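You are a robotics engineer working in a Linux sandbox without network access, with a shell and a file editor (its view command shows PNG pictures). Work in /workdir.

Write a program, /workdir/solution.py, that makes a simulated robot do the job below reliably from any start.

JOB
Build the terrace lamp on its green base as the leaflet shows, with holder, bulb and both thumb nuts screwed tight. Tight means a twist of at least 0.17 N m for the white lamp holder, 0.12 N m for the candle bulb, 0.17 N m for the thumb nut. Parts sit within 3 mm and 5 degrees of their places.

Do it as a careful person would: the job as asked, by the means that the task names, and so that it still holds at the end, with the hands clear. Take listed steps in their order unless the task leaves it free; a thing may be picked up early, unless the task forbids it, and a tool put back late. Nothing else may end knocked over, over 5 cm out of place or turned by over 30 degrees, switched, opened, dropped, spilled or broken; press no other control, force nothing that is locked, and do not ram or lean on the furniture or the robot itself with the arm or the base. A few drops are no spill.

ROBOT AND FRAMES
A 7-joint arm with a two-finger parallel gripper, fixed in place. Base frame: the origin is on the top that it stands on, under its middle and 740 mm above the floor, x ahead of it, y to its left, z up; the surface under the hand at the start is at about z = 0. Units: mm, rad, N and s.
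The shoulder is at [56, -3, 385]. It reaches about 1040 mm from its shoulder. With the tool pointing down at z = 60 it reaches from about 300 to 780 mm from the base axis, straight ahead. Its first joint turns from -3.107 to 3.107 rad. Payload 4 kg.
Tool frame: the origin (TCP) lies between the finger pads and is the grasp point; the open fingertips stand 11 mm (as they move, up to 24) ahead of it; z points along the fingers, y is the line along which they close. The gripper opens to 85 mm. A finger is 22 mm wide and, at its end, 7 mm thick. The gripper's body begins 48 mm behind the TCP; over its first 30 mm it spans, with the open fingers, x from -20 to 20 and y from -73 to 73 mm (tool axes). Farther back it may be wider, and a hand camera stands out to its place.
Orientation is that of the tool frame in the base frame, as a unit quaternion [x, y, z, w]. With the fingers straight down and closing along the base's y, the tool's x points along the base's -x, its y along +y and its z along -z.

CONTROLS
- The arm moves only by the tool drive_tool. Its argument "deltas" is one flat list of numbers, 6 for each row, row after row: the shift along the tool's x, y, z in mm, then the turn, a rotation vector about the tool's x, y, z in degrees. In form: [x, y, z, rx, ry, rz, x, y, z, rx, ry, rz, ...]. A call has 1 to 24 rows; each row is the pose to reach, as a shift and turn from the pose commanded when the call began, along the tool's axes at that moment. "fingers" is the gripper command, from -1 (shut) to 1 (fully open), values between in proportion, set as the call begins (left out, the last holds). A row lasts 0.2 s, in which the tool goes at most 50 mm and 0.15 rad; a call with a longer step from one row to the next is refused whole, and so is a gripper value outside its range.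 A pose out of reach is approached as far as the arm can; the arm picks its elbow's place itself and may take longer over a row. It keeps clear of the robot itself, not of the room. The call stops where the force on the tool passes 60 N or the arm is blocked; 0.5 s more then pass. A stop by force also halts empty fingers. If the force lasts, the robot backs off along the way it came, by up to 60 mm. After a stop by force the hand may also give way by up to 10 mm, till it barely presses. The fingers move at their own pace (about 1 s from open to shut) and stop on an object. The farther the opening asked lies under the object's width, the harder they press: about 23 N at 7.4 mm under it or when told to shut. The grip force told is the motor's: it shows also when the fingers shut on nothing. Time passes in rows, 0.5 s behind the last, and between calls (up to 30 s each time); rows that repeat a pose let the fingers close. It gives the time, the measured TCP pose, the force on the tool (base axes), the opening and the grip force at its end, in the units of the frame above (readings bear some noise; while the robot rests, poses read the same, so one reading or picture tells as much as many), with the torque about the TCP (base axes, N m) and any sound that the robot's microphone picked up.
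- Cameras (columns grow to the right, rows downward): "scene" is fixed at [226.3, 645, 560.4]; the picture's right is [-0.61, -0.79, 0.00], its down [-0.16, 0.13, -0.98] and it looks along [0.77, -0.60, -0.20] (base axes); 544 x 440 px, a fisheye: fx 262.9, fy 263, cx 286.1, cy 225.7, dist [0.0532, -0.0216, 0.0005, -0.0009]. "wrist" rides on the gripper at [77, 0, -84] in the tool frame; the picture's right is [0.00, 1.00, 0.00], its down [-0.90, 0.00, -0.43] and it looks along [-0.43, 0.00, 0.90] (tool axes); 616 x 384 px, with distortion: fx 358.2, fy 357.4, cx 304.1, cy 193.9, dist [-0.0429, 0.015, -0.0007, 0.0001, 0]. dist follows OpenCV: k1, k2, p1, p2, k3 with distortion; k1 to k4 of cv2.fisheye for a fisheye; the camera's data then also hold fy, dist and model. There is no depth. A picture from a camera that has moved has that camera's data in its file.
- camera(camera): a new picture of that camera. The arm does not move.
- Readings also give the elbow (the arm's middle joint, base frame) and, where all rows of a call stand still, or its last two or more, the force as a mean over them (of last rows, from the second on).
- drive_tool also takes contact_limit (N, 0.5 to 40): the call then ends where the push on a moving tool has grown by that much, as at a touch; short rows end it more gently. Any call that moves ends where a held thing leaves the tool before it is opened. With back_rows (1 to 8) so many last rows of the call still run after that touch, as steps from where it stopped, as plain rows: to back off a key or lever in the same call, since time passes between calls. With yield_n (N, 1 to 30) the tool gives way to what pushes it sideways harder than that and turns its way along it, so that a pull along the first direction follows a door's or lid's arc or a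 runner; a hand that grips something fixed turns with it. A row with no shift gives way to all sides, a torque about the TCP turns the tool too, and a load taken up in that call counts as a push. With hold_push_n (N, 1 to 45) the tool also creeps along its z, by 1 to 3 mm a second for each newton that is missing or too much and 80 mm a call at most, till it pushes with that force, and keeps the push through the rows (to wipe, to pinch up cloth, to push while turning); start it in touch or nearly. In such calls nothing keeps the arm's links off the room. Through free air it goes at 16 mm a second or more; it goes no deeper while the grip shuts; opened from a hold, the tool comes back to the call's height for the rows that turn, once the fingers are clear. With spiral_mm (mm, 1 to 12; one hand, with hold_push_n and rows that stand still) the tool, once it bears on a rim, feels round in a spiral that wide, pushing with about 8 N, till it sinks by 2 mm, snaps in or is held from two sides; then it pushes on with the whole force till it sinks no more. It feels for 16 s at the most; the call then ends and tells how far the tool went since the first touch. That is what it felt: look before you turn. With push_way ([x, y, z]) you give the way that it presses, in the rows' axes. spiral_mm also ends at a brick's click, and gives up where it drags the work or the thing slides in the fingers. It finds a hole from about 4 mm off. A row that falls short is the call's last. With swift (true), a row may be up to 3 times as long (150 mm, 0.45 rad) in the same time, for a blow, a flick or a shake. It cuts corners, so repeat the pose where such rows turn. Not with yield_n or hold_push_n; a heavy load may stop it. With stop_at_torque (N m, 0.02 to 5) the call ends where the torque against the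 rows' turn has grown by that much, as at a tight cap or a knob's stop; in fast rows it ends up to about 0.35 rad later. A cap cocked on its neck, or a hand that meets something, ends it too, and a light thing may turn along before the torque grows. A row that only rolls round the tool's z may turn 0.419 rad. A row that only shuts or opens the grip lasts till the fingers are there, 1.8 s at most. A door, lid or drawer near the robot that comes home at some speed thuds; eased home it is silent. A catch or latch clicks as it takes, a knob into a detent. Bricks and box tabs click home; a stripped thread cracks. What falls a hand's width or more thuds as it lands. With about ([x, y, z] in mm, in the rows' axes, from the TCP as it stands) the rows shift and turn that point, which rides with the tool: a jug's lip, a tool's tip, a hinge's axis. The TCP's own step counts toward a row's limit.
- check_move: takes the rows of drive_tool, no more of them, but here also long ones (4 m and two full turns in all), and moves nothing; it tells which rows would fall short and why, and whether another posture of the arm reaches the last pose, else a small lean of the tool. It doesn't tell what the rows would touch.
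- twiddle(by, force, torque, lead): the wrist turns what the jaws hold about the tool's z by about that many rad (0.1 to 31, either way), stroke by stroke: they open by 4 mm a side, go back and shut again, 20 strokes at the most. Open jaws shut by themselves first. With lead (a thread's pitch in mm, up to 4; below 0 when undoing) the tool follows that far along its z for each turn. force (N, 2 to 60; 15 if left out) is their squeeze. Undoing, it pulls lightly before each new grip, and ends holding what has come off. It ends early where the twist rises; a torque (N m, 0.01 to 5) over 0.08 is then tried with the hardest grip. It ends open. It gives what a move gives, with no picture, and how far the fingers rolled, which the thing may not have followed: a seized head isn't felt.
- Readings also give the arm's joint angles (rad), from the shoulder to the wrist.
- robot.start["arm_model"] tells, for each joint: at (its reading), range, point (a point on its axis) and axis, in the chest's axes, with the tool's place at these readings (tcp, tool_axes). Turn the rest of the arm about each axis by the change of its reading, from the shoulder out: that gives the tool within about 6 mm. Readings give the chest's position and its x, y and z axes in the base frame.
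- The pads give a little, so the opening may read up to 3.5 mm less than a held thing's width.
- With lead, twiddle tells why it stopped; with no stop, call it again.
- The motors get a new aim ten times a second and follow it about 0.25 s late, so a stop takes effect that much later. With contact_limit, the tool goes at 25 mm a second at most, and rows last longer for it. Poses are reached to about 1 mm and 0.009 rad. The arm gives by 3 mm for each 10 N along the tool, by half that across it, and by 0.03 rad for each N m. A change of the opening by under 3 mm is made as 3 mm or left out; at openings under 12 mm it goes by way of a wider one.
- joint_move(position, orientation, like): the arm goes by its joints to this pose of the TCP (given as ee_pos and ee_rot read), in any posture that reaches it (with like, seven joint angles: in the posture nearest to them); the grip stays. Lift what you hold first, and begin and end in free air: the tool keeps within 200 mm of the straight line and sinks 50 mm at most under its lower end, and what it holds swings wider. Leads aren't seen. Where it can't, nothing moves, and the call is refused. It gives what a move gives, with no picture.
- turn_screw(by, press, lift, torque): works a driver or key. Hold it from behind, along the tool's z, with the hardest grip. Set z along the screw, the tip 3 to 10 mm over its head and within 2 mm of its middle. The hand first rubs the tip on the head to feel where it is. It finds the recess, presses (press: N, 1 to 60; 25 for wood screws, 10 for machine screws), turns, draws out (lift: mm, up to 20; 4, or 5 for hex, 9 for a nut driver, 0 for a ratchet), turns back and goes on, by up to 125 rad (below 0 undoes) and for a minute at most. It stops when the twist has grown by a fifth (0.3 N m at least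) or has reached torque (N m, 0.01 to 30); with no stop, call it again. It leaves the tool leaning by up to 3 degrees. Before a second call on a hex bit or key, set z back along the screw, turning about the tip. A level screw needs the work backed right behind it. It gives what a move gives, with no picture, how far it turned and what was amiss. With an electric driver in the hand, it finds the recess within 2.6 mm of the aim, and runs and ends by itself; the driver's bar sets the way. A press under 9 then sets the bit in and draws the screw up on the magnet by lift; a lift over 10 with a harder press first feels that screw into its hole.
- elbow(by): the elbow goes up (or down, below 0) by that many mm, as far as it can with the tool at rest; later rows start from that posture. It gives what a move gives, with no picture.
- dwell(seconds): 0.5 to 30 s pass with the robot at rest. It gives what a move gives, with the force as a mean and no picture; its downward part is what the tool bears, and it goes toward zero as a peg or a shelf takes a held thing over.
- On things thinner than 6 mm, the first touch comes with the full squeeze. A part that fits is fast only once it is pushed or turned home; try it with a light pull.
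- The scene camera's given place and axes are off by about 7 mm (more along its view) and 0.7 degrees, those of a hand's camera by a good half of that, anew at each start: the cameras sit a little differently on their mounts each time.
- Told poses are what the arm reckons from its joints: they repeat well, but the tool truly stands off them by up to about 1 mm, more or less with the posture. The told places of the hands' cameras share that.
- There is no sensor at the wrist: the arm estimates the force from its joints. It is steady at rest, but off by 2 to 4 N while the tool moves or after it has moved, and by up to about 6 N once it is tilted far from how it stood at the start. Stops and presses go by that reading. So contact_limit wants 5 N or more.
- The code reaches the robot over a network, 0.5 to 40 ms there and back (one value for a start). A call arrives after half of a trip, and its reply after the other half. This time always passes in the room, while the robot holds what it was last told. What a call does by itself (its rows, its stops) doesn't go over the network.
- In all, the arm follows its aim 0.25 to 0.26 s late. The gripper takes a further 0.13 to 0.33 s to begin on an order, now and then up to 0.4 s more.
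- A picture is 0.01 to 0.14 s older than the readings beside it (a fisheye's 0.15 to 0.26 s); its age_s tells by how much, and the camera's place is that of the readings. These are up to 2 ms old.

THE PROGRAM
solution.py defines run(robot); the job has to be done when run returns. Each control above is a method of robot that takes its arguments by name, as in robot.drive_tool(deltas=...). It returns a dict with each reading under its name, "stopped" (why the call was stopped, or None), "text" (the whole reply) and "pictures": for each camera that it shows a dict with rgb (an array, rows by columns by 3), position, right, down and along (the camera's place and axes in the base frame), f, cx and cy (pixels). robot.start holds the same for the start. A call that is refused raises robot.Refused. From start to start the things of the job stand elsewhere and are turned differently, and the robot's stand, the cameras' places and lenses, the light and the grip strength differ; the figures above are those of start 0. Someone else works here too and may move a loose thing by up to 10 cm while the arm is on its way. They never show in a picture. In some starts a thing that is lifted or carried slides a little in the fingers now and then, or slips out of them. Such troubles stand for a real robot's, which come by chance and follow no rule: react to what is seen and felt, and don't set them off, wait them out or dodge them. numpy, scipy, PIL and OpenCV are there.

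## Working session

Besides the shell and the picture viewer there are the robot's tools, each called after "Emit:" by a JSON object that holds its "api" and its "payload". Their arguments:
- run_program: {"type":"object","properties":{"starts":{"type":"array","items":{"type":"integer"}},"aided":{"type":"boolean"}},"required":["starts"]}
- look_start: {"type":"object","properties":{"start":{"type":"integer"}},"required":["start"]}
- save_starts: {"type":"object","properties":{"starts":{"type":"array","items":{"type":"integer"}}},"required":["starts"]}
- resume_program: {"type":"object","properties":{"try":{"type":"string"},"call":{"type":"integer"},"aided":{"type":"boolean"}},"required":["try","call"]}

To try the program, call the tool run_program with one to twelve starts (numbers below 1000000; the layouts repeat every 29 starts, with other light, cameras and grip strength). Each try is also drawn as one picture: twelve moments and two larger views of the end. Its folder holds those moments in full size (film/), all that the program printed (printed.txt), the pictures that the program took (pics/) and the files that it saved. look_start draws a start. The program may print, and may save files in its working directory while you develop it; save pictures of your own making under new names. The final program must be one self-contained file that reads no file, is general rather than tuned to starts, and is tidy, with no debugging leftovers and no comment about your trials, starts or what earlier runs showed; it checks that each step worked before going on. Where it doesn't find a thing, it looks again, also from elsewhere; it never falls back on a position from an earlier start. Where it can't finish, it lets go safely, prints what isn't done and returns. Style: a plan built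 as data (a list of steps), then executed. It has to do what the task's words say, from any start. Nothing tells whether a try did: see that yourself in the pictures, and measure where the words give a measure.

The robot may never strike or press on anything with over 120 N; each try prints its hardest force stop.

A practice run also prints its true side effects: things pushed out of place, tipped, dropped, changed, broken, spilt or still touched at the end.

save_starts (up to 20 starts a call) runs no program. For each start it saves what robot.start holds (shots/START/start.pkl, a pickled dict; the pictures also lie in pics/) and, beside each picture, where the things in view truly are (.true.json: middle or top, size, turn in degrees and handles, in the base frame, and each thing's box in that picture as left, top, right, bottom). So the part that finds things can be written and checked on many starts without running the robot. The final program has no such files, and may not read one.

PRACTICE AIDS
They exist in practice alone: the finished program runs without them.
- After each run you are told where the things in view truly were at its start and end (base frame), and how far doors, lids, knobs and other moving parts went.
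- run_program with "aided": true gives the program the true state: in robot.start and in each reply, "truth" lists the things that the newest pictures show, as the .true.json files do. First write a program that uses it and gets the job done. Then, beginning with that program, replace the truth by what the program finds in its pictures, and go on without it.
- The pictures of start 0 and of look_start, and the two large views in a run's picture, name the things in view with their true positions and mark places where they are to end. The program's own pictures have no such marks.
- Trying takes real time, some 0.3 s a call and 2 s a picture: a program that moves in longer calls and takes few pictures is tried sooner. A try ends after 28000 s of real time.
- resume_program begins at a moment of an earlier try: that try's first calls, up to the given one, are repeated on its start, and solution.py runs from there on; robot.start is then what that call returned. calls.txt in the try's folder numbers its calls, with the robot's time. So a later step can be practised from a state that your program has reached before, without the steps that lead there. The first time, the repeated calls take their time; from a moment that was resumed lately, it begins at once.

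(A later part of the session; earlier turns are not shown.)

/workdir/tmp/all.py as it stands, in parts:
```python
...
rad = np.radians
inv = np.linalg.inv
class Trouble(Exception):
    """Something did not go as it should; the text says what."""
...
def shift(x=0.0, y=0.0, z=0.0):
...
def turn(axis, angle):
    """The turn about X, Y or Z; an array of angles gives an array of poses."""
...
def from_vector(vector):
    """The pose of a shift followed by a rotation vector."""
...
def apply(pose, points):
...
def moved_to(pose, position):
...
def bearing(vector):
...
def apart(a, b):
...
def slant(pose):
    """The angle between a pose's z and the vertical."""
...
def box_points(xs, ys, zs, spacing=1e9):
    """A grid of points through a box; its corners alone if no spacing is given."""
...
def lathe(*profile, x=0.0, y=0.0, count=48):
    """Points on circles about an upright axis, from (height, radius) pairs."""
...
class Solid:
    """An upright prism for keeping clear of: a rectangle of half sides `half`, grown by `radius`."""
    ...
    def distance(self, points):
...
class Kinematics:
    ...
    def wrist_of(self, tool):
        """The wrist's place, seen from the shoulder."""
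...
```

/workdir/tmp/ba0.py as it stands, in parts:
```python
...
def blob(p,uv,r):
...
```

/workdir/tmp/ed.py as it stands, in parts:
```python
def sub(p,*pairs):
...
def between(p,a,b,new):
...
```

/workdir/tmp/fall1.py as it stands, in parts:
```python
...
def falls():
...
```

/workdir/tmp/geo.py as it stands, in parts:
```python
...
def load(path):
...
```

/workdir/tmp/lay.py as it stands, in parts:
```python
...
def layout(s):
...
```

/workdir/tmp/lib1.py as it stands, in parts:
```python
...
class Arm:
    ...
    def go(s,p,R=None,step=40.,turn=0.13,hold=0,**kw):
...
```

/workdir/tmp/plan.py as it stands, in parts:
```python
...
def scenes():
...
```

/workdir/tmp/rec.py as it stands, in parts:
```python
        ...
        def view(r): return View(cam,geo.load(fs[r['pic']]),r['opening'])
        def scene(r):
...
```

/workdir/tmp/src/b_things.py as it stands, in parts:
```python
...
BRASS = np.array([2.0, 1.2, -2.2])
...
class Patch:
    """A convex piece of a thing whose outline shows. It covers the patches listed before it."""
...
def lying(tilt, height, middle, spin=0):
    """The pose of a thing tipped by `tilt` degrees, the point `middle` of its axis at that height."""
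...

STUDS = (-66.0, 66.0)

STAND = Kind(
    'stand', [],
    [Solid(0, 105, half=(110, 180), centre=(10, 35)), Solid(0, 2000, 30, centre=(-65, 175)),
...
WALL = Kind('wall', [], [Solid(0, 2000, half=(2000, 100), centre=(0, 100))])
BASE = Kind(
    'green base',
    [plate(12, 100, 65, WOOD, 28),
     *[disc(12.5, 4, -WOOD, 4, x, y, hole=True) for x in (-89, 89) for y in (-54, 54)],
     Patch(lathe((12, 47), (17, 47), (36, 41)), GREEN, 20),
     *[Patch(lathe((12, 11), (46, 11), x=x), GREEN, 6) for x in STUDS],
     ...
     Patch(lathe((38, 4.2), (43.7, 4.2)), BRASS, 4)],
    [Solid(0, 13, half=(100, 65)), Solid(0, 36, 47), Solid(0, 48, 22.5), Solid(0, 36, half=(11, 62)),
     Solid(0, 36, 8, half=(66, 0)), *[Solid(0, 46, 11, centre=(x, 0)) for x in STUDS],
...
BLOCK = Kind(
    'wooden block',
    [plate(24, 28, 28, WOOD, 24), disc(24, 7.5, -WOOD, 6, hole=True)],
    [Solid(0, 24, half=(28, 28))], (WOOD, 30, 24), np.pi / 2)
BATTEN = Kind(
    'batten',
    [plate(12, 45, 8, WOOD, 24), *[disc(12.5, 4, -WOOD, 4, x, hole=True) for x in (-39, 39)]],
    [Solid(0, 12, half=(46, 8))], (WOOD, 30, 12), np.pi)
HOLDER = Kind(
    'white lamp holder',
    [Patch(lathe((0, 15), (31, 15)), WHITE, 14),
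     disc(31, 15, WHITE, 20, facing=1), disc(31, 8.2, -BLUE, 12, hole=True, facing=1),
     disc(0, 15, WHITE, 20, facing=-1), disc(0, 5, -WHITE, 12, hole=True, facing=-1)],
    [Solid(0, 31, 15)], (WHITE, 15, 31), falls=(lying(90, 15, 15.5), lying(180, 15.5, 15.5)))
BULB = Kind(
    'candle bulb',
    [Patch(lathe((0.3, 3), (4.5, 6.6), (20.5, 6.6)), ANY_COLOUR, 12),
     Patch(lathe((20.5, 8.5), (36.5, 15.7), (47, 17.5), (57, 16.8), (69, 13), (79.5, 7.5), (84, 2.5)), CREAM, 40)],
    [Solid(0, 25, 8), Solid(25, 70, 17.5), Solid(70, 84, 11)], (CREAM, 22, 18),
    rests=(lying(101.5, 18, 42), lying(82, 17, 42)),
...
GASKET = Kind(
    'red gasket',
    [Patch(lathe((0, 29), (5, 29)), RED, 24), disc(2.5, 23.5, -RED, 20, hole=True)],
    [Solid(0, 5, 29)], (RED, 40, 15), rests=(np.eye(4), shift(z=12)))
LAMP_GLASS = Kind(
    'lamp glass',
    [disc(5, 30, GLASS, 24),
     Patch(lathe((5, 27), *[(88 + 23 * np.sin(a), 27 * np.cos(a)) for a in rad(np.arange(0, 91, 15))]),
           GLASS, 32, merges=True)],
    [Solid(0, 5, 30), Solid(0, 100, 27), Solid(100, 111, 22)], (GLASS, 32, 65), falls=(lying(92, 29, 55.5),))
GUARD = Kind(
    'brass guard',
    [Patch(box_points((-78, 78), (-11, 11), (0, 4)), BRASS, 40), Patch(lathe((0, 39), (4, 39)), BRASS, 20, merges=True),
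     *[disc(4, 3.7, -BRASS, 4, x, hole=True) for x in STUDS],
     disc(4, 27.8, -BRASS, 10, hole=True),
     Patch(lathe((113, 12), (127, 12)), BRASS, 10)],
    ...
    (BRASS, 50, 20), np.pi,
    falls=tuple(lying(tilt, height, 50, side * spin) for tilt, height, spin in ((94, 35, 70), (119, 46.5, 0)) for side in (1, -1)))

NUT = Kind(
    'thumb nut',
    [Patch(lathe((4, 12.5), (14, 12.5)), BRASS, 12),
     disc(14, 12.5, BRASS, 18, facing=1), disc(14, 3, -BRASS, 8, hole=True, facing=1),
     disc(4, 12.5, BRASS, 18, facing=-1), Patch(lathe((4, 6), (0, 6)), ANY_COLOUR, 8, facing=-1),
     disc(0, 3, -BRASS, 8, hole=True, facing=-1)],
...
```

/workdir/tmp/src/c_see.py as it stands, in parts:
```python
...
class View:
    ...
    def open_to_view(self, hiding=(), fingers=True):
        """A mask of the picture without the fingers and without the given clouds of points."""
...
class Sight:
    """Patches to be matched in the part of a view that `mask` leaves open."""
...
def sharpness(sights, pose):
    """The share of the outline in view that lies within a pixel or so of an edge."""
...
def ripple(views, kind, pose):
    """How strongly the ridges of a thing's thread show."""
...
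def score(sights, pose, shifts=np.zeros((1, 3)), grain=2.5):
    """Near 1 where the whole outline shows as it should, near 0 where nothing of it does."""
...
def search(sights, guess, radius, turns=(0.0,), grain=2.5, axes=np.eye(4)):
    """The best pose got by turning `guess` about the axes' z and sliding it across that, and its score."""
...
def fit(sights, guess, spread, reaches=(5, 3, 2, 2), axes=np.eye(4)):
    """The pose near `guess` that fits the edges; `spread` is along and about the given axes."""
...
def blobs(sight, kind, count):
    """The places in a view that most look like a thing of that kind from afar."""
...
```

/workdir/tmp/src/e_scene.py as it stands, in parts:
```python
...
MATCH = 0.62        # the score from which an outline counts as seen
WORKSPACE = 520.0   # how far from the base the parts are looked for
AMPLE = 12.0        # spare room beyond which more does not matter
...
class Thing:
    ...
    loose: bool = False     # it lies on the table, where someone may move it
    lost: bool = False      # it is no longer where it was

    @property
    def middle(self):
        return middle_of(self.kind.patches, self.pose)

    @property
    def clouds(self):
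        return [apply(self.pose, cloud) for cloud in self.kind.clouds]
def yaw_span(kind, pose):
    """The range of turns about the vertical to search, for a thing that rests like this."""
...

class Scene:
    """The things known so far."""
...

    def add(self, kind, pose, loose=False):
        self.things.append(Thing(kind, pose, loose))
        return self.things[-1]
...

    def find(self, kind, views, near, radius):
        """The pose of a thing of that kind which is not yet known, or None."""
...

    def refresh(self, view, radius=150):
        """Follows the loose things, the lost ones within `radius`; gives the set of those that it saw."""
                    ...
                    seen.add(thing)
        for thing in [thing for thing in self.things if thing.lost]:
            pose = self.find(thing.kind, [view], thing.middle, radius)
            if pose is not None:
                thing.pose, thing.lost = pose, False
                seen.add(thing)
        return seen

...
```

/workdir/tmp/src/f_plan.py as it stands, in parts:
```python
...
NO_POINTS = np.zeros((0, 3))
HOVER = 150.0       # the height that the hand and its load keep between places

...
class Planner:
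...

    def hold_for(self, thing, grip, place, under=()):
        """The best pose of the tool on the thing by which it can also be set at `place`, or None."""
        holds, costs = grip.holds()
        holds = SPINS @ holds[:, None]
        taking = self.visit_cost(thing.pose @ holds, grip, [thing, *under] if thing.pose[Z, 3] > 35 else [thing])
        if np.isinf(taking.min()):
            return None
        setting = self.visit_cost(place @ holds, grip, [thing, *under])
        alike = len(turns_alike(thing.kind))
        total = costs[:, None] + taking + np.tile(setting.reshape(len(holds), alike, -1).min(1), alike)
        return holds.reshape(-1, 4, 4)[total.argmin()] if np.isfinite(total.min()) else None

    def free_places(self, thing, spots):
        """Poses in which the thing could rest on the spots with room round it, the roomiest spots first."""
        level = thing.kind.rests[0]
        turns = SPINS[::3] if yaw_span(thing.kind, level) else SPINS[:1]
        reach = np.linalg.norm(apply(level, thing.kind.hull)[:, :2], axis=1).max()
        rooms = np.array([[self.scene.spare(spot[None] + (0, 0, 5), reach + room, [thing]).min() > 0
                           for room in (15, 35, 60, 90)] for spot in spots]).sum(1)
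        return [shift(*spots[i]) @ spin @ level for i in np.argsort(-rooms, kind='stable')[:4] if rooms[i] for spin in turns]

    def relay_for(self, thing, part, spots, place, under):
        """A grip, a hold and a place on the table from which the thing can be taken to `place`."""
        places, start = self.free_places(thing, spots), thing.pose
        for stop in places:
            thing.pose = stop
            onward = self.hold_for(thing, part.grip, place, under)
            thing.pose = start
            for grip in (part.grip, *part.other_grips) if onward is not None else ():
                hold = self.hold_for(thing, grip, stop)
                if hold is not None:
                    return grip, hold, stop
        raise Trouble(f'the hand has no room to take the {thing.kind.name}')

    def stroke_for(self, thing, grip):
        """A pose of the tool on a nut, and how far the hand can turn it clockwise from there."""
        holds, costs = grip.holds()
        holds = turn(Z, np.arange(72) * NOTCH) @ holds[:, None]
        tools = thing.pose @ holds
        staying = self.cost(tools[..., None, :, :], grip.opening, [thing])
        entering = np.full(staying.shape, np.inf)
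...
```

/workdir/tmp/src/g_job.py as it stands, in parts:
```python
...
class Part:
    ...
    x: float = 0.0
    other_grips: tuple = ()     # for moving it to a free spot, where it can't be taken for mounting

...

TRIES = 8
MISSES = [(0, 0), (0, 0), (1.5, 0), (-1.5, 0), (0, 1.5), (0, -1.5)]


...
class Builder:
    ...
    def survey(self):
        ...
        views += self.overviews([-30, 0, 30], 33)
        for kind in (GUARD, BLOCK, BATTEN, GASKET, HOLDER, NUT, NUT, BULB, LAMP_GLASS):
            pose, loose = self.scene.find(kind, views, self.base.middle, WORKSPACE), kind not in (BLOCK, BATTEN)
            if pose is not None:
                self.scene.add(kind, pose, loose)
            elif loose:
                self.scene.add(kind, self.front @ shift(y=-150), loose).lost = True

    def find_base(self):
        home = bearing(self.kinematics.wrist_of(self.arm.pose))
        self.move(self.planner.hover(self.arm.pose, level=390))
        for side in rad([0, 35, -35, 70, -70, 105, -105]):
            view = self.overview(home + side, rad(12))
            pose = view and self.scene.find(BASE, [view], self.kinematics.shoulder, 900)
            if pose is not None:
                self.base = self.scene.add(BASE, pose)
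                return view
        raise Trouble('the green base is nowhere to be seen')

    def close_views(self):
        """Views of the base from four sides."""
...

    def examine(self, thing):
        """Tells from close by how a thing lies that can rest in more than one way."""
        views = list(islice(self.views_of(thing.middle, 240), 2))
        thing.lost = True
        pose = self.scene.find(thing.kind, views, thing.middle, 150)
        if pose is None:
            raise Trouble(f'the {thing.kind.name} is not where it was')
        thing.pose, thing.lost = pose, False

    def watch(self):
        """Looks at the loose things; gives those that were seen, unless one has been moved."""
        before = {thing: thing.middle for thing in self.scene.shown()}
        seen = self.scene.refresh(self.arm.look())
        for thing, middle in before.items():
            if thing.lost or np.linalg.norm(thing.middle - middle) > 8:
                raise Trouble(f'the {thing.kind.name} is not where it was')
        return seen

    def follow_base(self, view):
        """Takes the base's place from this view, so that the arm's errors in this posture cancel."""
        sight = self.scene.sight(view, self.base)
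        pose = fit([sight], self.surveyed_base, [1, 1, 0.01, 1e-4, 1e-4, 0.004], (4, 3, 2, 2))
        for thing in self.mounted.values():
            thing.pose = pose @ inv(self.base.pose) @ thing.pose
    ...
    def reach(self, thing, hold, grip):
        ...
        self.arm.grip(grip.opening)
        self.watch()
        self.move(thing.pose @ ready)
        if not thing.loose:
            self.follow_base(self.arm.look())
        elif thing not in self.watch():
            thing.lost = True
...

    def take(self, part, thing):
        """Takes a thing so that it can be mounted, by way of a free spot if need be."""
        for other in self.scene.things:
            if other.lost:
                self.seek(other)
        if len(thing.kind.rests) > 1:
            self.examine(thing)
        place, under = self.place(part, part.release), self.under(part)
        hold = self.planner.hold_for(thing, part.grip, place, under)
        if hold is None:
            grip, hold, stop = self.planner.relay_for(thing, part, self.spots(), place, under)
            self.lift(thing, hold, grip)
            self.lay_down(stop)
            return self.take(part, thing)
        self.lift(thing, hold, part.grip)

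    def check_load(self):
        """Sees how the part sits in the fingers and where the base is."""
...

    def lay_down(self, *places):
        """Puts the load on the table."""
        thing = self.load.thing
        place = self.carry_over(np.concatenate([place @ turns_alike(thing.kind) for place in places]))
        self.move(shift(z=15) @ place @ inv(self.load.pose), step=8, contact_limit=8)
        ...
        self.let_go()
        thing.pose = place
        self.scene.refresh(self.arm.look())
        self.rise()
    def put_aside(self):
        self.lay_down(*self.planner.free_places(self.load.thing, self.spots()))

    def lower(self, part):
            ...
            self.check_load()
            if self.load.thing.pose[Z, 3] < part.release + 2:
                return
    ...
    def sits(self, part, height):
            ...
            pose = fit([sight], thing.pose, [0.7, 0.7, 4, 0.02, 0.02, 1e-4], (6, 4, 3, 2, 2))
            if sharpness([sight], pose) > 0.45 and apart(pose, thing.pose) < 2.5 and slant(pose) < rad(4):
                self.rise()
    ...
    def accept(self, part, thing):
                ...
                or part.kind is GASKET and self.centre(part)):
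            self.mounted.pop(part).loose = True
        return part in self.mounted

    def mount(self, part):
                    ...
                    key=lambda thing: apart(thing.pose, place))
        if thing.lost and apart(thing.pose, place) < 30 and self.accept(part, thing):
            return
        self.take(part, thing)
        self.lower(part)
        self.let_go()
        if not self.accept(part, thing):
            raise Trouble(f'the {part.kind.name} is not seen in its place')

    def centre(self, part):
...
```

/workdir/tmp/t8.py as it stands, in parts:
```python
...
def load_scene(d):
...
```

```bash
cd /workdir; cat tmp/z_dev.py; cat tmp/z_exp.py; cat tmp/resume.sh; cat tmp/fall1.py; cat tmp/ex1.py; cat tmp/chk.py; cat tmp/sum.py; cat tmp/ed.py; ls runs | tail -30
```

```text
# ---- development hooks
import pickle, time, traceback
np.set_printoptions(precision=1, suppress=True, linewidth=200)
LOG = open('log.txt', 'w'); REC = []
def log(*a): print(*a, file=LOG, flush=True)
def vec(p): return to_vector(p) * [1, 1, 1, 57.3, 57.3, 57.3]
def hook(cls, name, after=None, before=None):
    f = getattr(cls, name)
    def g(self, *a, **k):
        if before: before(self, *a, **k)
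        r = f(self, *a, **k)
        if after: after(self, r, *a, **k)
        return r
    setattr(cls, name, g)
class Spy:
    def __init__(s, r): s.r = r; s.n = 0; s.start = r.start; s.Refused = r.Refused; s.last = r.start; s.truth = []; s.pic = 0
    def __getattr__(s, name):
        def g(**k):
            try: o = getattr(s.r, name)(**k)
            except s.r.Refused as e: log('   REFUSED', name, e); raise
            s.n += 1
            if s.n > 2600: raise SystemError('call budget')
            if name == 'camera': s.truth = o.get('truth', []); s.pic += 1
            else: s.last = o
            if o.get('stopped') or o.get('sound') or 'out of reach' in o['text']:
                log(f'   [{s.n}] {name} stop:', (o.get('stopped') or '')[:70], o.get('sound') or '', 'REACH' * ('out of reach' in o['text']), o.get('force'), o.get('fingers rolled', ''))
            return o
        return g
def tr(b, thing):
    T = [t for t in b.arm.robot.truth if t['name'] == thing.kind.name]
    c = apply(thing.pose, np.array([[0, 0, thing.kind.solids[-1].high / 2]]))[0]
    if not T: return ''
    t = min(T, key=lambda t: np.linalg.norm(c - t['centre']))
    return f"err {c - t['centre']} tilt {t['tilt']}"
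def things(b): return [(x.kind.name, x.pose) for x in b.scene.things if not x.lost]
def before_check(b): b.was = b.load.pose
def after_check(b, r):
    L = b.load; th = L.thing; tool = b.arm.pose
    log(f'   load p{b.arm.robot.pic} c{b.arm.robot.n} w{b.arm.opening}', vec(L.pose @ inv(L.gripped))[3:], (L.pose - L.gripped)[:3, 3], 'at', vec(inv(b.base.pose) @ th.pose)[:3], round(np.degrees(slant(th.pose)), 1), tr(b, th))
    REC.append(dict(tag='load', kind=th.kind.name, pic=b.arm.robot.pic, tool=tool, opening=b.arm.opening, pose=th.pose, nominal=tool @ L.gripped, base=b.base.pose, things=things(b), truth=b.arm.robot.truth))
hook(Builder, 'check_load', after_check, before_check)
def before_reach(b, thing, hold, grip):
    t = thing.pose @ hold; q = b.kinematics.inverse(t)[0]
    log('  reach', thing.kind.name, t[:3, 3], 'lean', round(np.degrees(np.arcsin(t[2, 0]))), 'q', q, f'c{b.arm.robot.n}')
hook(Builder, 'reach', lambda b, r, thing, *a: log('   reached', tr(b, thing)), before_reach)
_fit = fit
def fit(sights, guess, spread, *a, **k):
    p = _fit(sights, guess, spread, *a, **k)
    if spread[2] == 4:
        b = B[0]; v = sights[0].view
        log(f'   inspect p{b.arm.robot.pic}', vec(inv(guess) @ p)[:5], round(sharpness(sights, p), 2), round(sights[0].share(p), 2), [(t['centre'], t['tilt']) for t in b.arm.robot.truth if np.linalg.norm(t['centre'] - guess[:3, 3]) < 70 and KN[t['name']].patches is sights[0].patches])
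        REC.append(dict(tag='inspect', kind=[n for n in KN if KN[n].patches is sights[0].patches][0], pic=b.arm.robot.pic, tool=v.tool, opening=v.opening, pose=p, nominal=guess, base=b.base.pose, things=things(b), truth=b.arm.robot.truth))
    return p
KN = {k.name: k for k in (STAND, WALL, BASE, LEAFLET, BLOCK, BATTEN, HOLDER, BULB, GASKET, LAMP_GLASS, GUARD, NUT)}
B = []
hook(Builder, '__init__', lambda b, *a: B.append(b))
PN = {n: v for n, v in globals().items() if isinstance(v, Part)}
def save_state(b, text):
    if b.base is None or b.load: return
    c = b.arm.camera; T = b.scene.things
    pickle.dump(dict(text=text, things=[(t.kind.name, t.pose, t.loose, t.lost) for t in T], camera=dict(vars(c)), kin=dict(vars(b.kinematics)), front=b.front, surveyed=b.surveyed_base,
                     mounted={n: T.index(b.mounted[p]) for n, p in PN.items() if p in b.mounted}), open(f'state_{b.arm.robot.n}.pkl', 'wb'))
def restore(S):
    def arm_init(a, robot):
        a.robot = robot; a.kinematics = Kinematics.__new__(Kinematics); vars(a.kinematics).update(S['kin'])
        if len(a.kinematics.limits) == 7: a.kinematics.limits = a.kinematics.limits.T + [[0.05], [-0.05]]
        a.camera = Camera.__new__(Camera); vars(a.camera).update(S['camera']); a.note(robot.dwell(seconds=0.5))
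    def after(b, *a):
        T = b.scene.things; T[:] = [Thing(KN[n], *r) for n, *r in S['things']]
        b.base, b.front, b.surveyed_base = T[1], S['front'], S['surveyed']; b.mounted = {PN[n]: T[i] for n, i in S['mounted'].items()}
        pickle.dump(dict(things=[(x.kind.name, x.pose) for x in T], told=b.arm.camera.told_mount, mount=b.arm.camera.mount), open('scene.pkl', 'wb'))
    Arm.__init__ = arm_init; hook(Builder, '__init__', after)
    del PLAN[:[t for t, *_ in PLAN].index(S['text'])]
def wrapstep(text, action):
    def g(b, *a):
        log(f'== {text} c{b.arm.robot.n} t{b.arm.robot.last["t"]} cpu{time.process_time():.0f}')
        save_state(b, text)
        try: action(b, *a)
        except Trouble as e: log('   TROUBLE', str(e)[:90], f'c{b.arm.robot.n} p{b.arm.robot.pic}', [f.name for f in traceback.extract_tb(e.__traceback__) if f.name != 'g'][-4:]); raise
        if action.__name__ == 'survey':
            pickle.dump(dict(things=[(x.kind.name, x.pose) for x in b.scene.things], told=b.arm.camera.told_mount, mount=b.arm.camera.mount), open('scene.pkl', 'wb'))
            log('   base', b.base.pose[:2, 3], [x.kind.name.split()[-1] + '?' * x.lost for x in b.scene.things if x.kind.blob])
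    return g
PLAN[:] = [(t, wrapstep(t, a), *p) for t, a, *p in PLAN]
_run = run
def run(robot):
    try: _run(Spy(robot))
    finally: pickle.dump(REC, open('rec.pkl', 'wb'))
hook(Builder, 'seek', lambda b, r, t: log('   found', t.kind.name, t.pose[:3, 3], tr(b, t), f'p{b.arm.robot.pic}'))
hook(Builder, 'examine', lambda b, r, t: log('   examined', round(np.degrees(slant(t.pose))), tr(b, t), f'p{b.arm.robot.pic}'))
hook(Builder, 'centre', lambda b, r, t: log('   CENTRED', r))

def drops(b):
    rng = np.random.default_rng(int(b.base.pose[0, 3] * 100))
    for part in (THE_HOLDER, FIRST_NUT, THE_GASKET, THE_GLASS, THE_GUARD):
        thing = next(t for t in b.scene.things if t.loose and t.kind is part.kind)
        try:
            hold = b.planner.hold_for(thing, part.grip, b.place(part, part.release))
            if hold is None: continue
            b.lift(thing, hold, part.grip)
            stop = b.planner.free_places(thing, b.spots())[0]
            b.carry_over(stop @ SPINS)
            b.arm.drive(shift(z=-rng.uniform(0, 70)) @ b.arm.pose @ turn(Y, rng.uniform(-.25, .25)) @ turn(X, rng.uniform(-.2, .2)))
            o = b.arm.robot.drive_tool(deltas=[0, 3, -5, 0, 0, 0, 0, 6, -10, 0, 0, 0, 0, 9, -15, 0, 0, 0], fingers=1.0); b.arm.note(o); b.load = None
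            b.arm.robot.dwell(seconds=3); b.arm.wait(); thing.lost = True
            next(b.views_of(stop[:3, 3] * (1, 1, 0), 450))
            T = min([t for t in b.arm.robot.truth if t['name'] == thing.kind.name] or [None], key=lambda t: t and np.linalg.norm(t['centre'] - stop[:3, 3]))
            log('DROP', thing.kind.name, T and (T['centre'], T['tilt'], T['yaw'], 'away', np.round(T['centre'] - stop[:3, 3])[:2]))
            if T:
                p0 = b.arm.robot.pic; list(islice(b.views_of(np.array(T['centre']), 260), 3))
                REC.append(dict(tag='drop', kind=thing.kind.name, pic=p0 + 1, truth=b.arm.robot.truth, T=T, things=things(b)))
                b.scene.add(Kind('x', [], [Solid(0, 100 if part.kind in (GUARD, LAMP_GLASS) else 30, 90 if part.kind in (GUARD, LAMP_GLASS) else 30)]), shift(*T['centre'][:2]))
                KN['x'] = NUT
            thing.loose = False
        except Trouble as e: log('x', e); b.recover()
PLAN[1:] = [('drops', drops)]
#!/bin/sh
# resume.sh RUN CALL [extra files]
cd /workdir; r=$1; c=$2; shift; shift
python - <<F > tmp/z_state.py
import base64; print("import base64; restore(pickle.loads(base64.b64decode(%r)))" % base64.b64encode(open('runs/$r/state_$c.pkl','rb').read()))
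F
tmp/build.sh tmp/z_dev.py tmp/z_state.py $@
from ex1 import *
import pickle
def falls():
    for d in sorted(glob.glob('/workdir/runs/049*')):
        sc,V=run_views(d)
        for r in pickle.load(open(d+'/rec.pkl','rb')):
            if r['tag']=='drop': yield d[-3:],KINDS[r['kind']],r['T'],[V(r['pic']+i,85.1) for i in (-1,0,1,2)],sc
if __name__=='__main__':
    I=[]
    for n,k,T,V,sc in falls():
        if (k is HOLDER and n in('233','243','245')) or (k is NUT and T['tilt']) or (k is GUARD and T['tilt']) or (k is LAMP_GLASS and n=='237'):
            h={HOLDER:45,NUT:45}.get(k,130); I+=[draw(v,[],np.array(T['centre']),(h,h),115/h,f"{n} t{T['tilt']}") for v in V[1:3]]
    geo.sheet(I,'/workdir/tmp/a.png',8)
from rec import *
def run_views(d):
    S,sc=load_scene(d); fs=sorted(glob.glob(d+'/pics/*wrist.png')); ps=[geo.load(f) for f in fs[:8]]
    cam=Camera(ps[0],np.eye(4)); cam.told_mount=S['told']; cam.mount=S['mount']
    for p in ps[1:]: cam.develop(p)
    return sc,lambda i,o=85.1:View(cam,geo.load(fs[i]),o)
if __name__=='__main__':
  ims=[]
  for d in sorted(glob.glob('/workdir/runs/048*')):
    m=re.search(r'examined.* p(\d+)',open(d+'/log.txt').read())
    if not m: continue
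    sc,V=run_views(d); i=int(m[1]); V=[V(i-1,44),V(i,44)]; b=[t for t in sc.things if t.kind is BULB][0]; sc.things=[t for t in sc.things if t.kind not in (BULB,HOLDER)]
    T=truth(int(d.split('start')[1]),BULB)[0]
    known=[c for t in sc.shown() for c in t.clouds]; S=[Sight(v,BULB.patches,v.open_to_view(known)) for v in V]; out=[]
    for rest in BULB.rests:
        place=min(blobs(S[0],BULB,4),key=lambda p:np.linalg.norm(p-b.middle))
        p=settle(S,BULB,search(S[:1],shift(*place[:2])@rest,17.6,np.arange(0,np.pi+1e-3,rad(7.5)))[0])
        out.append((round(np.linalg.norm(apply(p,np.array([[0,0,42.]]))[0]-T['centre'])+abs(np.degrees(slant(p))-T['tilt'])),round(float(score(S,p)[0]),2),round(float(sharpness(S,p)),2)))
        if d.endswith('225'): ims+=[draw(v,[(BULB.patches,p,s.mask)],b.middle,(75,75),3) for v,s in zip(V,S)]
    print(d[-3:],sorted(out))
  geo.sheet(ims,'/workdir/tmp/a.png',4)
from bulb1 import *
seen=set()
for n,sc,b,T,V in data():
    s=int(n.split('start')[1])
    if s in seen: continue
    seen.add(s); b.lost=True; p=sc.find(BULB,V,b.middle,500)
    print(s,None if p is None else round(np.linalg.norm(apply(p,np.array([[0,0,42.]]))[0]-T['centre'])+abs(np.degrees(slant(p))-T['tilt']),1),end=' | ')
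"""sum.py RUN : the unusual lines of the logs"""
import sys,glob,re
for d in sorted(glob.glob('/workdir/runs/'+sys.argv[1]+'*')):
    print('##',d.split('/')[-1]); step=''
    for l in open(d+'/log.txt'):
        l=l.rstrip(); odd=False
        if l.startswith('=='): step=l; continue
        if re.search('TROUBLE|REFUSED|REACH|found|CENTRED|thud|crack|\\?',l): odd=True
        elif 'stop:' in l and not re.search('changed by as much|rose to the torque',l): odd=True
        elif l.startswith('   load'):
            m=re.search(r'\] ([\d.]+) err \[(.*)\] tilt (\d+)',l)
            if m:
                e=[float(x) for x in m[2].split()]; odd=max(map(abs,e))>1.9 or abs(float(m[1])-int(m[3]))>1.9
        if odd:
            if step: print(step[:70]); step=''
            print(re.sub(' +',' ',l)[:int(sys.argv[2]) if len(sys.argv)>2 else 175])
def sub(p,*pairs):
    p='/workdir/tmp/'+(p if p.startswith('z_') else 'src/'+p); s=open(p).read()
    for a,b in pairs:
        assert s.count(a)==1,(p,a,s.count(a)); s=s.replace(a,b)
    open(p,'w').write(s)
def between(p,a,b,new):
    p='/workdir/tmp/'+(p if p.startswith('z_') else 'src/'+p); s=open(p).read()
    i=s.index(a); j=s.index(b,i+1) if b else len(s); open(p,'w').write(s[:i]+new+s[j:])
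044_start20
044_start21
044_start22
044_start23
044_start24
045_start18
046_start16
047_start17
047_start18
047_start21
047_start25
047_start26
047_start27
047_start28
048_start206
048_start208
048_start209
048_start210
048_start220
048_start221
048_start225
048_start228
048_start229
048_start231
049_start233
049_start236
049_start237
049_start240
049_start243
049_start245
```

```bash
cd /workdir/tmp; cat > e1.py <<'F'
from ed import *
sub('b_things.py',
("""    falls=tuple(lying(tilt, height, 50, side * spin) for tilt, height, spin in ((94, 35, 70), (119, 46.5, 0)) for side in (1, -1)))""",
"""    falls=(lying(94.6, 35, 50, 79), lying(94.6, 35, 50, -79), lying(119, 46.7, 50, 10.5), lying(119, 46.7, 50, -10.5)))"""),
("""    [Patch(box_points((-78, 78), (-11, 11), (0, 4)), BRASS, 40), Patch(lathe((0, 39), (4, 39)), BRASS, 20, merges=True),
""","""    [Patch(box_points((-78, 78), (-11, 11), (0, 4)), BRASS, 40),
     Patch(lathe((0, 39), (4, 39)), BRASS, 20, merges=True),
"""))
sub('e_scene.py',
("""    lost: bool = False      # it is no longer where it was

""","""    lost: bool = False      # it is no longer where it was
    upset: bool = False     # it may have fallen over

    @property
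    def rests(self):
        return self.kind.rests + (self.kind.falls if self.upset else ())

"""))
between('e_scene.py',"    def find(self","    def refresh(",'''    def ground(self, point):
        """The height of the table, or of the base's board, under a point."""
        boards = [thing.pose for thing in self.things if thing.kind is BASE]
        on_board = any(BOARD.distance(apply(inv(pose), np.r_[point[:2], 6])) < 0 for pose in boards)
        return BOARD_TOP if on_board else 0.0

    def find(self, thing, views, radius):
        """Looks for a lost thing within `radius` of where it was; tells whether it is found."""
        kind, size = thing.kind, thing.kind.blob[1]
        known = [cloud for other in self.shown() for solid, cloud in zip(other.kind.solids, other.clouds)
                 if not (thing.upset and solid is BOARD)]
        sights = [Sight(view, kind.patches, view.open_to_view(known)) for view in views]
        found = []
        for sight in sights:
            places = [place for place in blobs(sight, kind, 6 if thing.upset else 4)
                      if np.linalg.norm((place - thing.middle)[:2]) < radius]
            for place, rest in product(places, thing.rests):
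                guess = shift(*place[:2], self.ground(place)) @ rest
                turns = np.arange(0, yaw_span(kind, rest) + 1e-3, rad(7.5))
                pose, value = search([sight], guess, 0.8 * size, turns, max(size / 9, 2.5))
                if value > 0.3:
                    found.append(settle(sights, kind, pose))
        found = [pose for pose in found if score(sights, pose)[0] > MATCH]
        if found:
            thing.pose, thing.lost = max(found, key=lambda pose: likeness(sights, kind, pose)), False
        return not thing.lost

''')
sub('e_scene.py',
("""class Scene:""",'''def likeness(sights, kind, pose):
    """For choosing between poses that all fit roughly."""
    return score(sights, pose)[0] + sharpness(sights, pose) + ripple([sight.view for sight in sights], kind, pose)


class Scene:'''),
("""        for thing in [thing for thing in self.things if thing.lost]:
            pose = self.find(thing.kind, [view], thing.middle, radius)
            if pose is not None:
                thing.pose, thing.lost = pose, False
                seen.add(thing)
""","""        for thing in [thing for thing in self.things if thing.lost]:
            thing.upset = True
            if self.find(thing, [view], radius):
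                seen.add(thing)
"""))
sub('b_things.py',
("STUDS = (-66.0, 66.0)\n","STUDS = (-66.0, 66.0)\nBOARD_TOP = 12.0\nBOARD = Solid(0, BOARD_TOP + 1, half=(100, 65))\n"),
("    [Solid(0, 13, half=(100, 65)), Solid(0, 36, 47)","    [BOARD, Solid(0, 36, 47)"))
F
python e1.py; cat rec.py | head -40; cat bulb1.py | head -30; cat dev.py | head -40
```

```text
"""rec.py RUN [filter-expr] [cols] : overlays of the recorded fits"""
from dev import *
from t8 import KINDS, load_scene
import pickle
def records(d):
    R=pickle.load(open(d+'/rec.pkl','rb')); S,_=load_scene(d)
    fs=sorted(glob.glob(d+'/pics/*wrist.png')); ps=[geo.load(f) for f in fs[:8]]
    cam=Camera(ps[0],np.eye(4)); cam.told_mount=S['told']; cam.mount=S['mount']
    for p in ps[1:]: cam.develop(p)
    class Rec(dict):
        def view(r): return View(cam,geo.load(fs[r['pic']]),r['opening'])
        def scene(r):
            sc=Scene(); sc.things=[Thing(KINDS[n],p) for n,p in r['things']]
            me=min([t for t in sc.things if t.kind.name==r['kind']],key=lambda t:apart(t.pose,r['pose'])); return sc,me
    return [Rec(r,run=d.split('/')[-1]) for r in R]
def picture(r,pose=None,half=(150,110),k=1.5):
    v=r.view(); sc,me=r.scene(); base=[t for t in sc.things if t.kind is BASE][0]; pose=r['pose'] if pose is None else pose
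    return draw(v,[(me.kind.patches,pose,sc.sight(v,me).mask),(BASE.patches,base.pose,sc.sight(v,base).mask)],middle_of(me.kind.patches,pose),half,k,f"{r['run'][4:]} p{r['pic']} {r['tag']}")
if __name__=='__main__':
    R=[r for d in sorted(glob.glob('/workdir/runs/'+sys.argv[1]+'*')) if os.path.exists(d+'/rec.pkl') and os.path.exists(d+'/scene.pkl') for r in records(d)]
    R=[r for r in R if eval(sys.argv[2] if len(sys.argv)>2 else '1',{},dict(r))]
    half=eval(sys.argv[4]) if len(sys.argv)>4 else (150,110)
    geo.sheet([picture(r,half=half,k=230/half[0]) for r in R[:16]],'/workdir/tmp/a.png',int(sys.argv[3]) if len(sys.argv)>3 else 4)
from rec import *
def data():
    out=[]
    for d in sorted(glob.glob('/workdir/runs/0[34]*')):
        if not os.path.exists(d+'/scene.pkl') or len(glob.glob(d+'/pics/*wrist.png'))<12 or not os.path.exists(d+'/log.txt') or 'find the base' not in open(d+'/log.txt').read(): continue
        s=int(d.split('start')[1]); S,sc=load_scene(d)
        fs=sorted(glob.glob(d+'/pics/*wrist.png'))[:12]; ps=[geo.load(f) for f in fs]
        cam=Camera(ps[0],np.eye(4)); cam.told_mount=S['told']; cam.mount=S['mount']
        T=truth(s,BULB); B=[t for t in sc.things if t.kind is BULB]
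        if T and B: yield d.split('/')[-1],sc,B[0],T[0],[View(cam,p,85.1) for p in ps[1:]]
if __name__=='__main__':
    ims=[];seen=set()
    for n,sc,b,T,V in data():
        s=int(n.split('start')[1])%29
        print(n,T['yaw'],T.get('tilt'),round(np.degrees(bearing(b.pose[:3,2]))),round(np.degrees(slant(b.pose))),end=' | ')
        if s in seen: continue
        seen.add(s)
        v=min([v for v in V if sc.sight(v,b).share(b.pose)>.8] or V,key=lambda v:v.coarseness(b.middle))
        ims.append(draw(v,[],b.middle,(50,50),2.4,f'{s} {v.coarseness(b.middle):.1f}'))
    geo.sheet(ims,'/workdir/tmp/a.png',8)
"""development helpers: load the modules as one namespace, load saved pictures, draw overlays"""
import sys, glob, json, os, time, re
sys.path[:0]=['/workdir/tmp']
import geo
from lay import layout
SRC=sorted(glob.glob('/workdir/tmp/src/*.py'))
exec(compile(''.join(open(f).read() for f in SRC),'/workdir/tmp/all.py','exec'))
open('/workdir/tmp/all.py','w').write(''.join(open(f).read() for f in SRC))
np.set_printoptions(precision=2,suppress=True,linewidth=200)
def load_run(d,opening=85.1):
    fs=sorted(glob.glob(d+'/pics/*wrist.png')); ps=[geo.load(f) for f in fs]
    told=Camera.told_pose(ps[0]); R=turn(Y,np.pi)
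    tool=moved_to(R,told[:3,3]-R[:3,:3]@[76.7,0,-85.4])
    cam=Camera(ps[0],tool)
    return cam,[View(cam,p,opening) for p in ps[1:]],fs[1:]
def draw(view,items,centre=None,half=(60,45),k=3,label=''):
    im=np.clip(view.rgb[:,:,::-1]*115,0,255).astype(np.uint8)
    if centre is None: o=np.zeros(2); size=(int(616*k),int(384*k))
    else: o=view.pixels(np.array([centre]))[0]-half; size=(int(2*half[0]*k),int(2*half[1]*k))
    im=cv2.warpAffine(im,np.array([[k,0,-o[0]*k],[0,k,-o[1]*k]],float),size,flags=cv2.INTER_CUBIC)
    for patches,pose,*mask in items:
        s=Sight(view,patches,mask[0] if mask else view.open_to_view()); ol=s.outline(inv(view.pose)@pose,2)
        px=view.pixels(apply(pose,ol.points)); ok=sample(s.mask,px[None])[0]
        for q,v in zip((px-o)*k,ok):
            if np.abs(q).max()<1e4: cv2.circle(im,(int(q[0]*16),int(q[1]*16)),14,(255,0,255) if v else (255,128,0),-1,cv2.LINE_AA,4)
    cv2.putText(im,label,(4,14),0,.5,(0,255,255),1,cv2.LINE_AA)
    return im
def truth(start,kind): return [t for t in layout(start%29) if t['name']==kind.name]
```

```bash
cd /workdir/tmp; cat > e2.py <<'F'
from ed import *
sub('e_scene.py',("    def refresh(",'''    def find_askew(self, thing, views):
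        """Looks for a thing that leans on something, close to the pose that it is thought to have."""
        sights, pivot = [self.sight(view, thing) for view in views], shift(*thing.middle)
        tips = [pivot @ from_vector(np.r_[0, 0, rise, tip]) @ inv(pivot)
                for rise in (0, 6, 12) for tip in box_points((-0.2, 0.2), (-0.2, 0.2), (0, 0), spacing=0.2)]
        turns = rad(np.arange(-15, 16, 5)) if yaw_span(thing.kind, thing.pose) else (0.0,)
        starts = sorted((search(sights, tip @ thing.pose, 12, turns) for tip in tips), key=lambda item: -item[1])
        poses = [fit(sights, start, [3, 3, 3, 0.1, 0.1, 0.1]) for start, _ in starts[:5]]
        pose = max(poses, key=lambda pose: likeness(sights, thing.kind, pose))
        to_beat = SHARP if thing.lost else sharpness(sights, thing.pose) + 0.12
        if sharpness(sights, pose) > to_beat and score(sights, pose)[0] > MATCH:
            thing.pose, thing.lost = pose, False

    def refresh('''),
("WORKSPACE =","SHARP = 0.45        # the sharpness from which a fitted pose counts as right\nWORKSPACE ="))
between('g_job.py',"        for kind in (GUARD, BLOCK","    def close_views",'''        for kind in (GUARD, BLOCK, BATTEN, GASKET, HOLDER, NUT, NUT, BULB, LAMP_GLASS):
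            thing = Thing(kind, self.front @ shift(y=-120), loose=kind not in (BLOCK, BATTEN), lost=True)
            if self.scene.find(thing, views, WORKSPACE) or thing.loose:
                self.scene.things.append(thing)

    def find_base(self):
        home = bearing(self.kinematics.wrist_of(self.arm.pose))
        self.move(self.planner.hover(self.arm.pose, level=390))
        self.base = self.scene.add(BASE, np.eye(4), lost=True)
        for side in rad([0, 35, -35, 70, -70, 105, -105]):
            view = self.overview(home + side, rad(12))
            if view and self.scene.find(self.base, [view], 900):
                return view
        raise Trouble('the green base is nowhere to be seen')

''')
sub('e_scene.py',("""    def add(self, kind, pose, loose=False):
        self.things.append(Thing(kind, pose, loose))""","""    def add(self, kind, pose, **flags):
        self.things.append(Thing(kind, pose, **flags))"""),
("if thing.kind is BASE]","if thing.kind is BASE and not thing.lost]"))
between('g_job.py',"    def examine(self","    def watch(",'''    def examine(self, thing):
        """Tells from close by how a thing lies, if it can lie in more than one way."""
        if thing.upset or len(thing.rests) > 1:
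            views = list(islice(self.views_of(thing.middle, 260), 3 if thing.upset else 2))
            thing.lost = True
            self.scene.find(thing, views, 150)
            if thing.upset:
                self.scene.find_askew(thing, views)

    def locate(self, thing):
        """Makes sure of a thing's pose, and of where the others are."""
        if not thing.lost:
            self.examine(thing)
        if thing.lost:
            self.seek(thing)
            self.examine(thing)
        if thing.lost:
            raise Trouble(f'it is not clear how the {thing.kind.name} lies')
        for other in self.scene.things:
            if other.lost:
                self.seek(other)

''')
between('g_job.py',"    def take(self","    def check_load(",'''    def take(self, part, thing):
        """Takes a thing so that it can be mounted, by way of a free spot if need be."""
        for _ in range(RELAYS):
            self.locate(thing)
            place, under = self.place(part, part.release), self.under(part)
            hold, cost = self.planner.hold_for(thing, part.grip, place, under)
            if np.isfinite(cost):
                return self.lift(thing, hold, part.grip)
            grip, hold, stop = self.planner.relay_for(thing, part, self.spots(), place, under)
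            self.lift(thing, hold, grip)
            self.lay_down([stop])
        raise Trouble(f'the {thing.kind.name} does not come to lie where it can be taken')

''')
sub('g_job.py',("TRIES = 8\n","TRIES = 8\nRELAYS = 4\n"),
("        self.watch()\n        self.move(thing.pose @ ready)","        seen = self.watch()\n        self.move(thing.pose @ ready)"),
("elif thing not in self.watch():","elif thing not in seen | self.watch():"),
("def lay_down(self, *places):","def lay_down(self, places):"),
("        thing.pose = place\n        self.scene.refresh","        thing.pose, thing.upset = place, True\n        self.scene.refresh"),
("self.lay_down(*self.planner.free_places(self.load.thing, self.spots()))","thing = self.load.thing\n        self.lay_down(self.planner.free_places(thing, self.spots(), thing.kind.rests[0]))"),
("sharpness([sight], pose) > 0.45","sharpness([sight], pose) > SHARP"),
("            self.mounted.pop(part).loose = True\n","            del self.mounted[part]\n            thing.loose = thing.upset = True\n"),
("if thing.lost and apart(thing.pose, place) < 30 and","if thing.lost and np.linalg.norm((thing.pose - place)[:2, 3]) < 20 and"),
("< part.release + 2:","< part.release + part.leeway:"),
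("    other_grips: tuple = ()  ","    leeway: float = 2.0         # if it stops higher than that over `release`, it has caught on something\n    other_grips: tuple = ()  "),
("""        self.lower(part)
        self.let_go()
        if not self.accept(part, thing):
            raise Trouble(f'the {part.kind.name} is not seen in its place')
""","""        self.lower(part)
        self.let_go()
        if not self.accept(part, thing):
            raise Trouble(f'the {part.kind.name} is not seen in its place')
"""))
between('f_plan.py',"    def hold_for(","    def stroke_for(",'''    def hold_for(self, thing, grip, place, under=()):
        """The best pose of the tool on the thing by which it can also be set at `place`, and its cost."""
        holds, costs = grip.holds()
        holds = SPINS @ holds[:, None]
        total = costs[:, None] + self.visit_cost(thing.pose @ holds, grip,
                                                 [thing, *under] if thing.pose[Z, 3] > 35 else [thing])
        if np.isfinite(total.min()):
            alike = len(turns_alike(thing.kind))
            setting = self.visit_cost(place @ holds, grip, [thing, *under])
            total += np.tile(setting.reshape(len(holds), alike, -1).min(1), alike)
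        return holds.reshape(-1, 4, 4)[total.argmin()], total.min()

    def free_places(self, thing, spots, rest):
        """Poses in which the thing could rest on the roomiest and handiest of the spots."""
        turns = SPINS[::3] if yaw_span(thing.kind, rest) else SPINS[:1]
        reach = np.linalg.norm(apply(rest, thing.kind.hull)[:, :2], axis=1).max()
        rooms = np.array([[self.scene.spare(spot[None] + (0, 0, 5), reach + room, [thing]).min() > 0
                           for room in (5, 20, 40, 60, 90)] for spot in spots]).sum(1)
        merits = rooms - np.abs(np.linalg.norm(spots, axis=1) - HANDY_REACH) / 80
        places = [shift(*spots[i]) @ spin @ rest for i in np.argsort(-merits) if rooms[i] for spin in turns]
        if not places:
            raise Trouble(f'the table has no free spot for the {thing.kind.name}')
        return places[:5 * len(turns)]

    def relay_for(self, thing, part, spots, place, under):
        """A grip, a hold and a place on the table from which the thing is better taken to `place`."""
        def onward_cost(stop):
            """The worst over the ways in which the thing may roll when it is let go."""
            strays = [stop, *[shift(*stop[:3, 3]) @ turn(Z, angle) @ shift(*-stop[:3, 3]) @ stop for angle in (-0.3, 0.3)]]
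            costs, start = [], thing.pose
            for thing.pose in strays:
                costs.append(self.hold_for(thing, part.grip, place, under)[1])
            thing.pose = start
            return max(costs)

        stops = self.free_places(thing, spots, thing.kind.rests[0])
        stops = [stop for cost, stop in sorted(zip(map(onward_cost, stops), stops), key=lambda item: item[0])
                 if np.isfinite(cost)]
        if slant(thing.pose) > rad(150):
            stops = self.free_places(thing, spots, thing.kind.falls[0])
        for stop, grip in product(stops, (part.grip, *part.other_grips)):
            hold, cost = self.hold_for(thing, grip, stop)
            if np.isfinite(cost):
                return grip, hold, stop
        raise Trouble(f'the hand has no room to take the {thing.kind.name}')

''')
sub('f_plan.py',("HOVER = 150.0 ","HANDY_REACH = 500.0\nHOVER = 150.0 "))
F
python e2.py; cat plan.py; python - <<'F'
from dev import *
M=[]
for s in range(29):
    L=layout(s); b=[t for t in L if 'base' in t['name']][0]; lf=[t for t in L if 'leaflet' in t['name']]
    c=np.array(b['centre'][:2]); 
    P=np.array([t['centre'][:2] for t in L if t['name'] in('candle bulb','thumb nut','red gasket','lamp glass','brass guard','white lamp holder')])
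    d=np.array(lf[0]['centre'][:2])-c if lf else c; d=d/np.linalg.norm(d)
    M.append((round(np.linalg.norm(c)),round(np.linalg.norm(P-c,axis=1).max()),round(np.linalg.norm(P-(c-120*d),axis=1).max())))
print(M)
F
```

```text
from dev import *
from t8 import load_scene
from lib1 import MODEL
kin=Kinematics(MODEL)
def scenes():
    D={}
    for d in sorted(glob.glob('/workdir/runs/*/scene.pkl')):
        d=os.path.dirname(d); S,sc=load_scene(d)
        if len(sc.things)==13: D[int(d.split('start')[1])%29]=d
    return dict(sorted(D.items()))
def lean(t): return round(np.degrees(np.arccos(-t[2,2]))*np.sign(t[2,0]+1e-9))
if __name__=='__main__':
  for s,d in scenes().items():
    if len(sys.argv)>1 and str(s) not in sys.argv[1:]: continue
    S,sc=load_scene(d); P=Planner(kin,sc); base=sc.things[1]; out=[]; t0=time.time()
    for part in (THE_HOLDER,THE_BULB,THE_GASKET,THE_GLASS,THE_GUARD,FIRST_NUT,SECOND_NUT):
        th=[t for t in sc.things if t.loose and t.kind is part.kind][0]; place=base.pose@shift(part.x,0,part.release)
        under=[t for t in sc.things if t.kind in (HOLDER,BULB,GASKET,LAMP_GLASS) and not t.loose and not part.x]; h=P.hold_for(th,part.grip,place,under); n=part.kind.name.split()[-1][:3]
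        if h is None:
            b=Builder.__new__(Builder); w=[t for t in sc.things if t.kind is WALL][0]; b.front=moved_to(w.pose,base.pose[:3,3])
            try:
                g,h1,stop=P.relay_for(th,part,b.spots(),place,under); n+=f' RELAY h{g.height}@{lean(th.pose@h1)}'; th.pose=stop; h=P.hold_for(th,part.grip,place,under)
            except Trouble: pass
        if h is None:
            H=SPINS@part.grip.holds()[0][:,None]
            out.append(f"{n} NONE take{np.isfinite(P.visit_cost(th.pose@H,part.grip,[th])).sum(1).tolist()} set{np.isfinite(P.visit_cost(place@H,part.grip,[th,*under])).sum(1).tolist()}")
        else: out.append(f"{n} {lean(th.pose@h)}/{P.visit_cost((th.pose@h)[None],part.grip,[th])[0]:.1f}")
        th.pose=base.pose@shift(part.x,0,part.seat); th.loose=False
        if part.kind is NUT:
            try: h,arc=P.stroke_for(th,part.grip); out[-1]+=f' arc{np.degrees(arc):.0f}@{lean(h)}'
            except Trouble: out[-1]+=' NOARC'
    print(s,' | '.join(out),round(time.time()-t0),flush=True)Traceback (most recent call last):
  File "<stdin>", line 4, in <module>
IndexError: list index out of range
```

```bash
cd /workdir/tmp; cat lay.py; python - <<'F'
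from dev import *
from plan import scenes, load_scene
M=[]
for s,d in scenes().items():
    S,sc=load_scene(d); base=sc.things[1]; w=[t for t in sc.things if t.kind is WALL][0]; front=moved_to(w.pose,base.pose[:3,3])
    P=np.array([t.middle for t in sc.things if t.kind.blob and t.kind is not BASE]); L=apply(inv(front),P)[:,:2]
    M.append((s,round(np.linalg.norm(base.pose[:2,3])),round(np.linalg.norm(L,axis=1).max()),round(np.linalg.norm(L+[0,120],axis=1).max())))
print(M)
F
cat t8.py | head -30
```

```text
import json,glob,pickle,numpy as np,cv2
def layout(s):
    T={}
    for f in sorted(glob.glob(f'/workdir/shots/{s}/pics/*.true.json')):
        for t in json.load(open(f))['things']:
            T[(t['name'],tuple(t['centre']))]=t
    return list(T.values())
if __name__=='__main__':
    ims=[]
    for s in range(29):
        st=pickle.load(open(f'/workdir/shots/{s}/start.pkl','rb')); L=layout(s)
        im=np.full((400,330,3),255,np.uint8); k=.23
        P=lambda p:(int(70+p[0]*k),int(200-p[1]*k))
        for r in (240,725): cv2.circle(im,P((60,0)),int(r*k),(200,200,200),1)
        cv2.circle(im,P((60,0)),10,(0,0,0),-1)
        row=[]
        for t in L:
            n=t['name'];c=t['centre']
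            if n=='leaflet':
                b=cv2.boxPoints(((c[0],c[1]),(420,193),t['yaw'])); cv2.polylines(im,[np.array([P(x) for x in b])],True,(90,90,90),1); continue
            col={'red':(0,0,255),'lam':(255,200,0),'bra':(0,160,200),'whi':(120,120,120),'can':(255,0,255),'thu':(0,130,0)}[n[:3]]
            cv2.circle(im,P(c),max(2,int(t['size'][1]/2*k)),col,-1)
            if n[:3] in('bra','can'):
                d=np.array([np.cos(np.radians(t['yaw'])),np.sin(np.radians(t['yaw']))])*(78 if n[0]=='b' else 42); cv2.line(im,P(c[:2]-d),P(c[:2]+d),col,2)
            row.append(f"{n.split()[-1][:3]}{np.hypot(c[0]-60,c[1]):.0f}/{np.degrees(np.arctan2(c[1],c[0]-60)):.0f}")
        cv2.drawMarker(im,P(st['ee_pos']),(0,0,0),cv2.MARKER_CROSS,10)
        sc=st['pictures']['scene']['position']; cv2.drawMarker(im,P(sc),(255,0,0),cv2.MARKER_DIAMOND,10)
        cv2.putText(im,str(s),(5,20),0,.7,(0,0,0),2); cv2.rectangle(im,(0,0),(329,399),(0,0,0),1); ims.append(im)
        print(s,np.round(st['ee_pos']),np.round(sc),' '.join(row))
    ims.append(ims[0]*0)
    cv2.imwrite('/workdir/tmp/a.png',np.vstack([np.hstack(ims[i:i+6]) for i in range(0,30,6)]))
[(0, 555, 302, 339), (1, 556, 283, 288), (2, 510, 373, 400), (3, 566, 330, 309), (4, 504, 340, 365), (5, 603, 273, 331), (6, 587, 296, 323), (7, 490, 321, 348), (8, 603, 273, 282), (9, 498, 351, 341), (10, 536, 329, 341), (11, 576, 273, 282), (12, 510, 349, 400), (13, 491, 340, 403), (14, 544, 330, 344), (15, 566, 304, 318), (16, 450, 292, 347), (17, 505, 320, 342), (18, 541, 273, 323), (19, 537, 299, 337), (20, 537, 273, 282), (21, 474, 333, 356), (22, 545, 314, 351), (23, 577, 393, 391), (24, 603, 319, 366), (25, 604, 335, 423), (26, 605, 311, 357), (27, 465, 336, 365), (28, 514, 323, 308)]
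from dev import *
import pickle
KINDS={k.name:k for k in (STAND,WALL,BASE,LEAFLET,BLOCK,BATTEN,HOLDER,BULB,GASKET,LAMP_GLASS,GUARD,NUT)}
def load_scene(d):
    S=pickle.load(open(d+'/scene.pkl','rb')); sc=Scene(); sc.things=[Thing(KINDS[n],p,KINDS[n] in (HOLDER,BULB,GASKET,LAMP_GLASS,GUARD,NUT)) for n,p in S['things']]
    return S,sc
if __name__=='__main__':
  ims=[]
  for d in sorted(glob.glob('/workdir/runs/034*')):
    s=int(d.split('start')[1]); cam,views,fs=load_run(d); S,sc=load_scene(d); cam.told_mount=S['told']; cam.mount=S['mount']
    for v,f in zip(views,fs): v.tool=cam.told_pose(geo.load(f))@inv(cam.told_mount)
    print(to_vector(inv(cam.told_mount)@cam.mount)*[1,1,1,57.3,57.3,57.3], to_vector(inv(CAMERA)@cam.mount)*[1,1,1,57.3,57.3,57.3])
    for t in sc.things:
        T=truth(s,t.kind)
        if T and t.loose:
            c=apply(t.pose,np.array([[0,0,42. if t.kind is BULB else 0]]))[0]; print('  ',t.kind.name,min([(c-x['centre'])[:2] for x in T],key=np.linalg.norm))
    for v in views[-7:-4]:
        ims.append(draw(v,[(t.kind.patches,t.pose) for t in sc.shown()]+[(finger_patches(85.1),v.tool,v.open_to_view(fingers=False))],k=1))
  geo.sheet(ims,'/workdir/tmp/a.png',3)
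```

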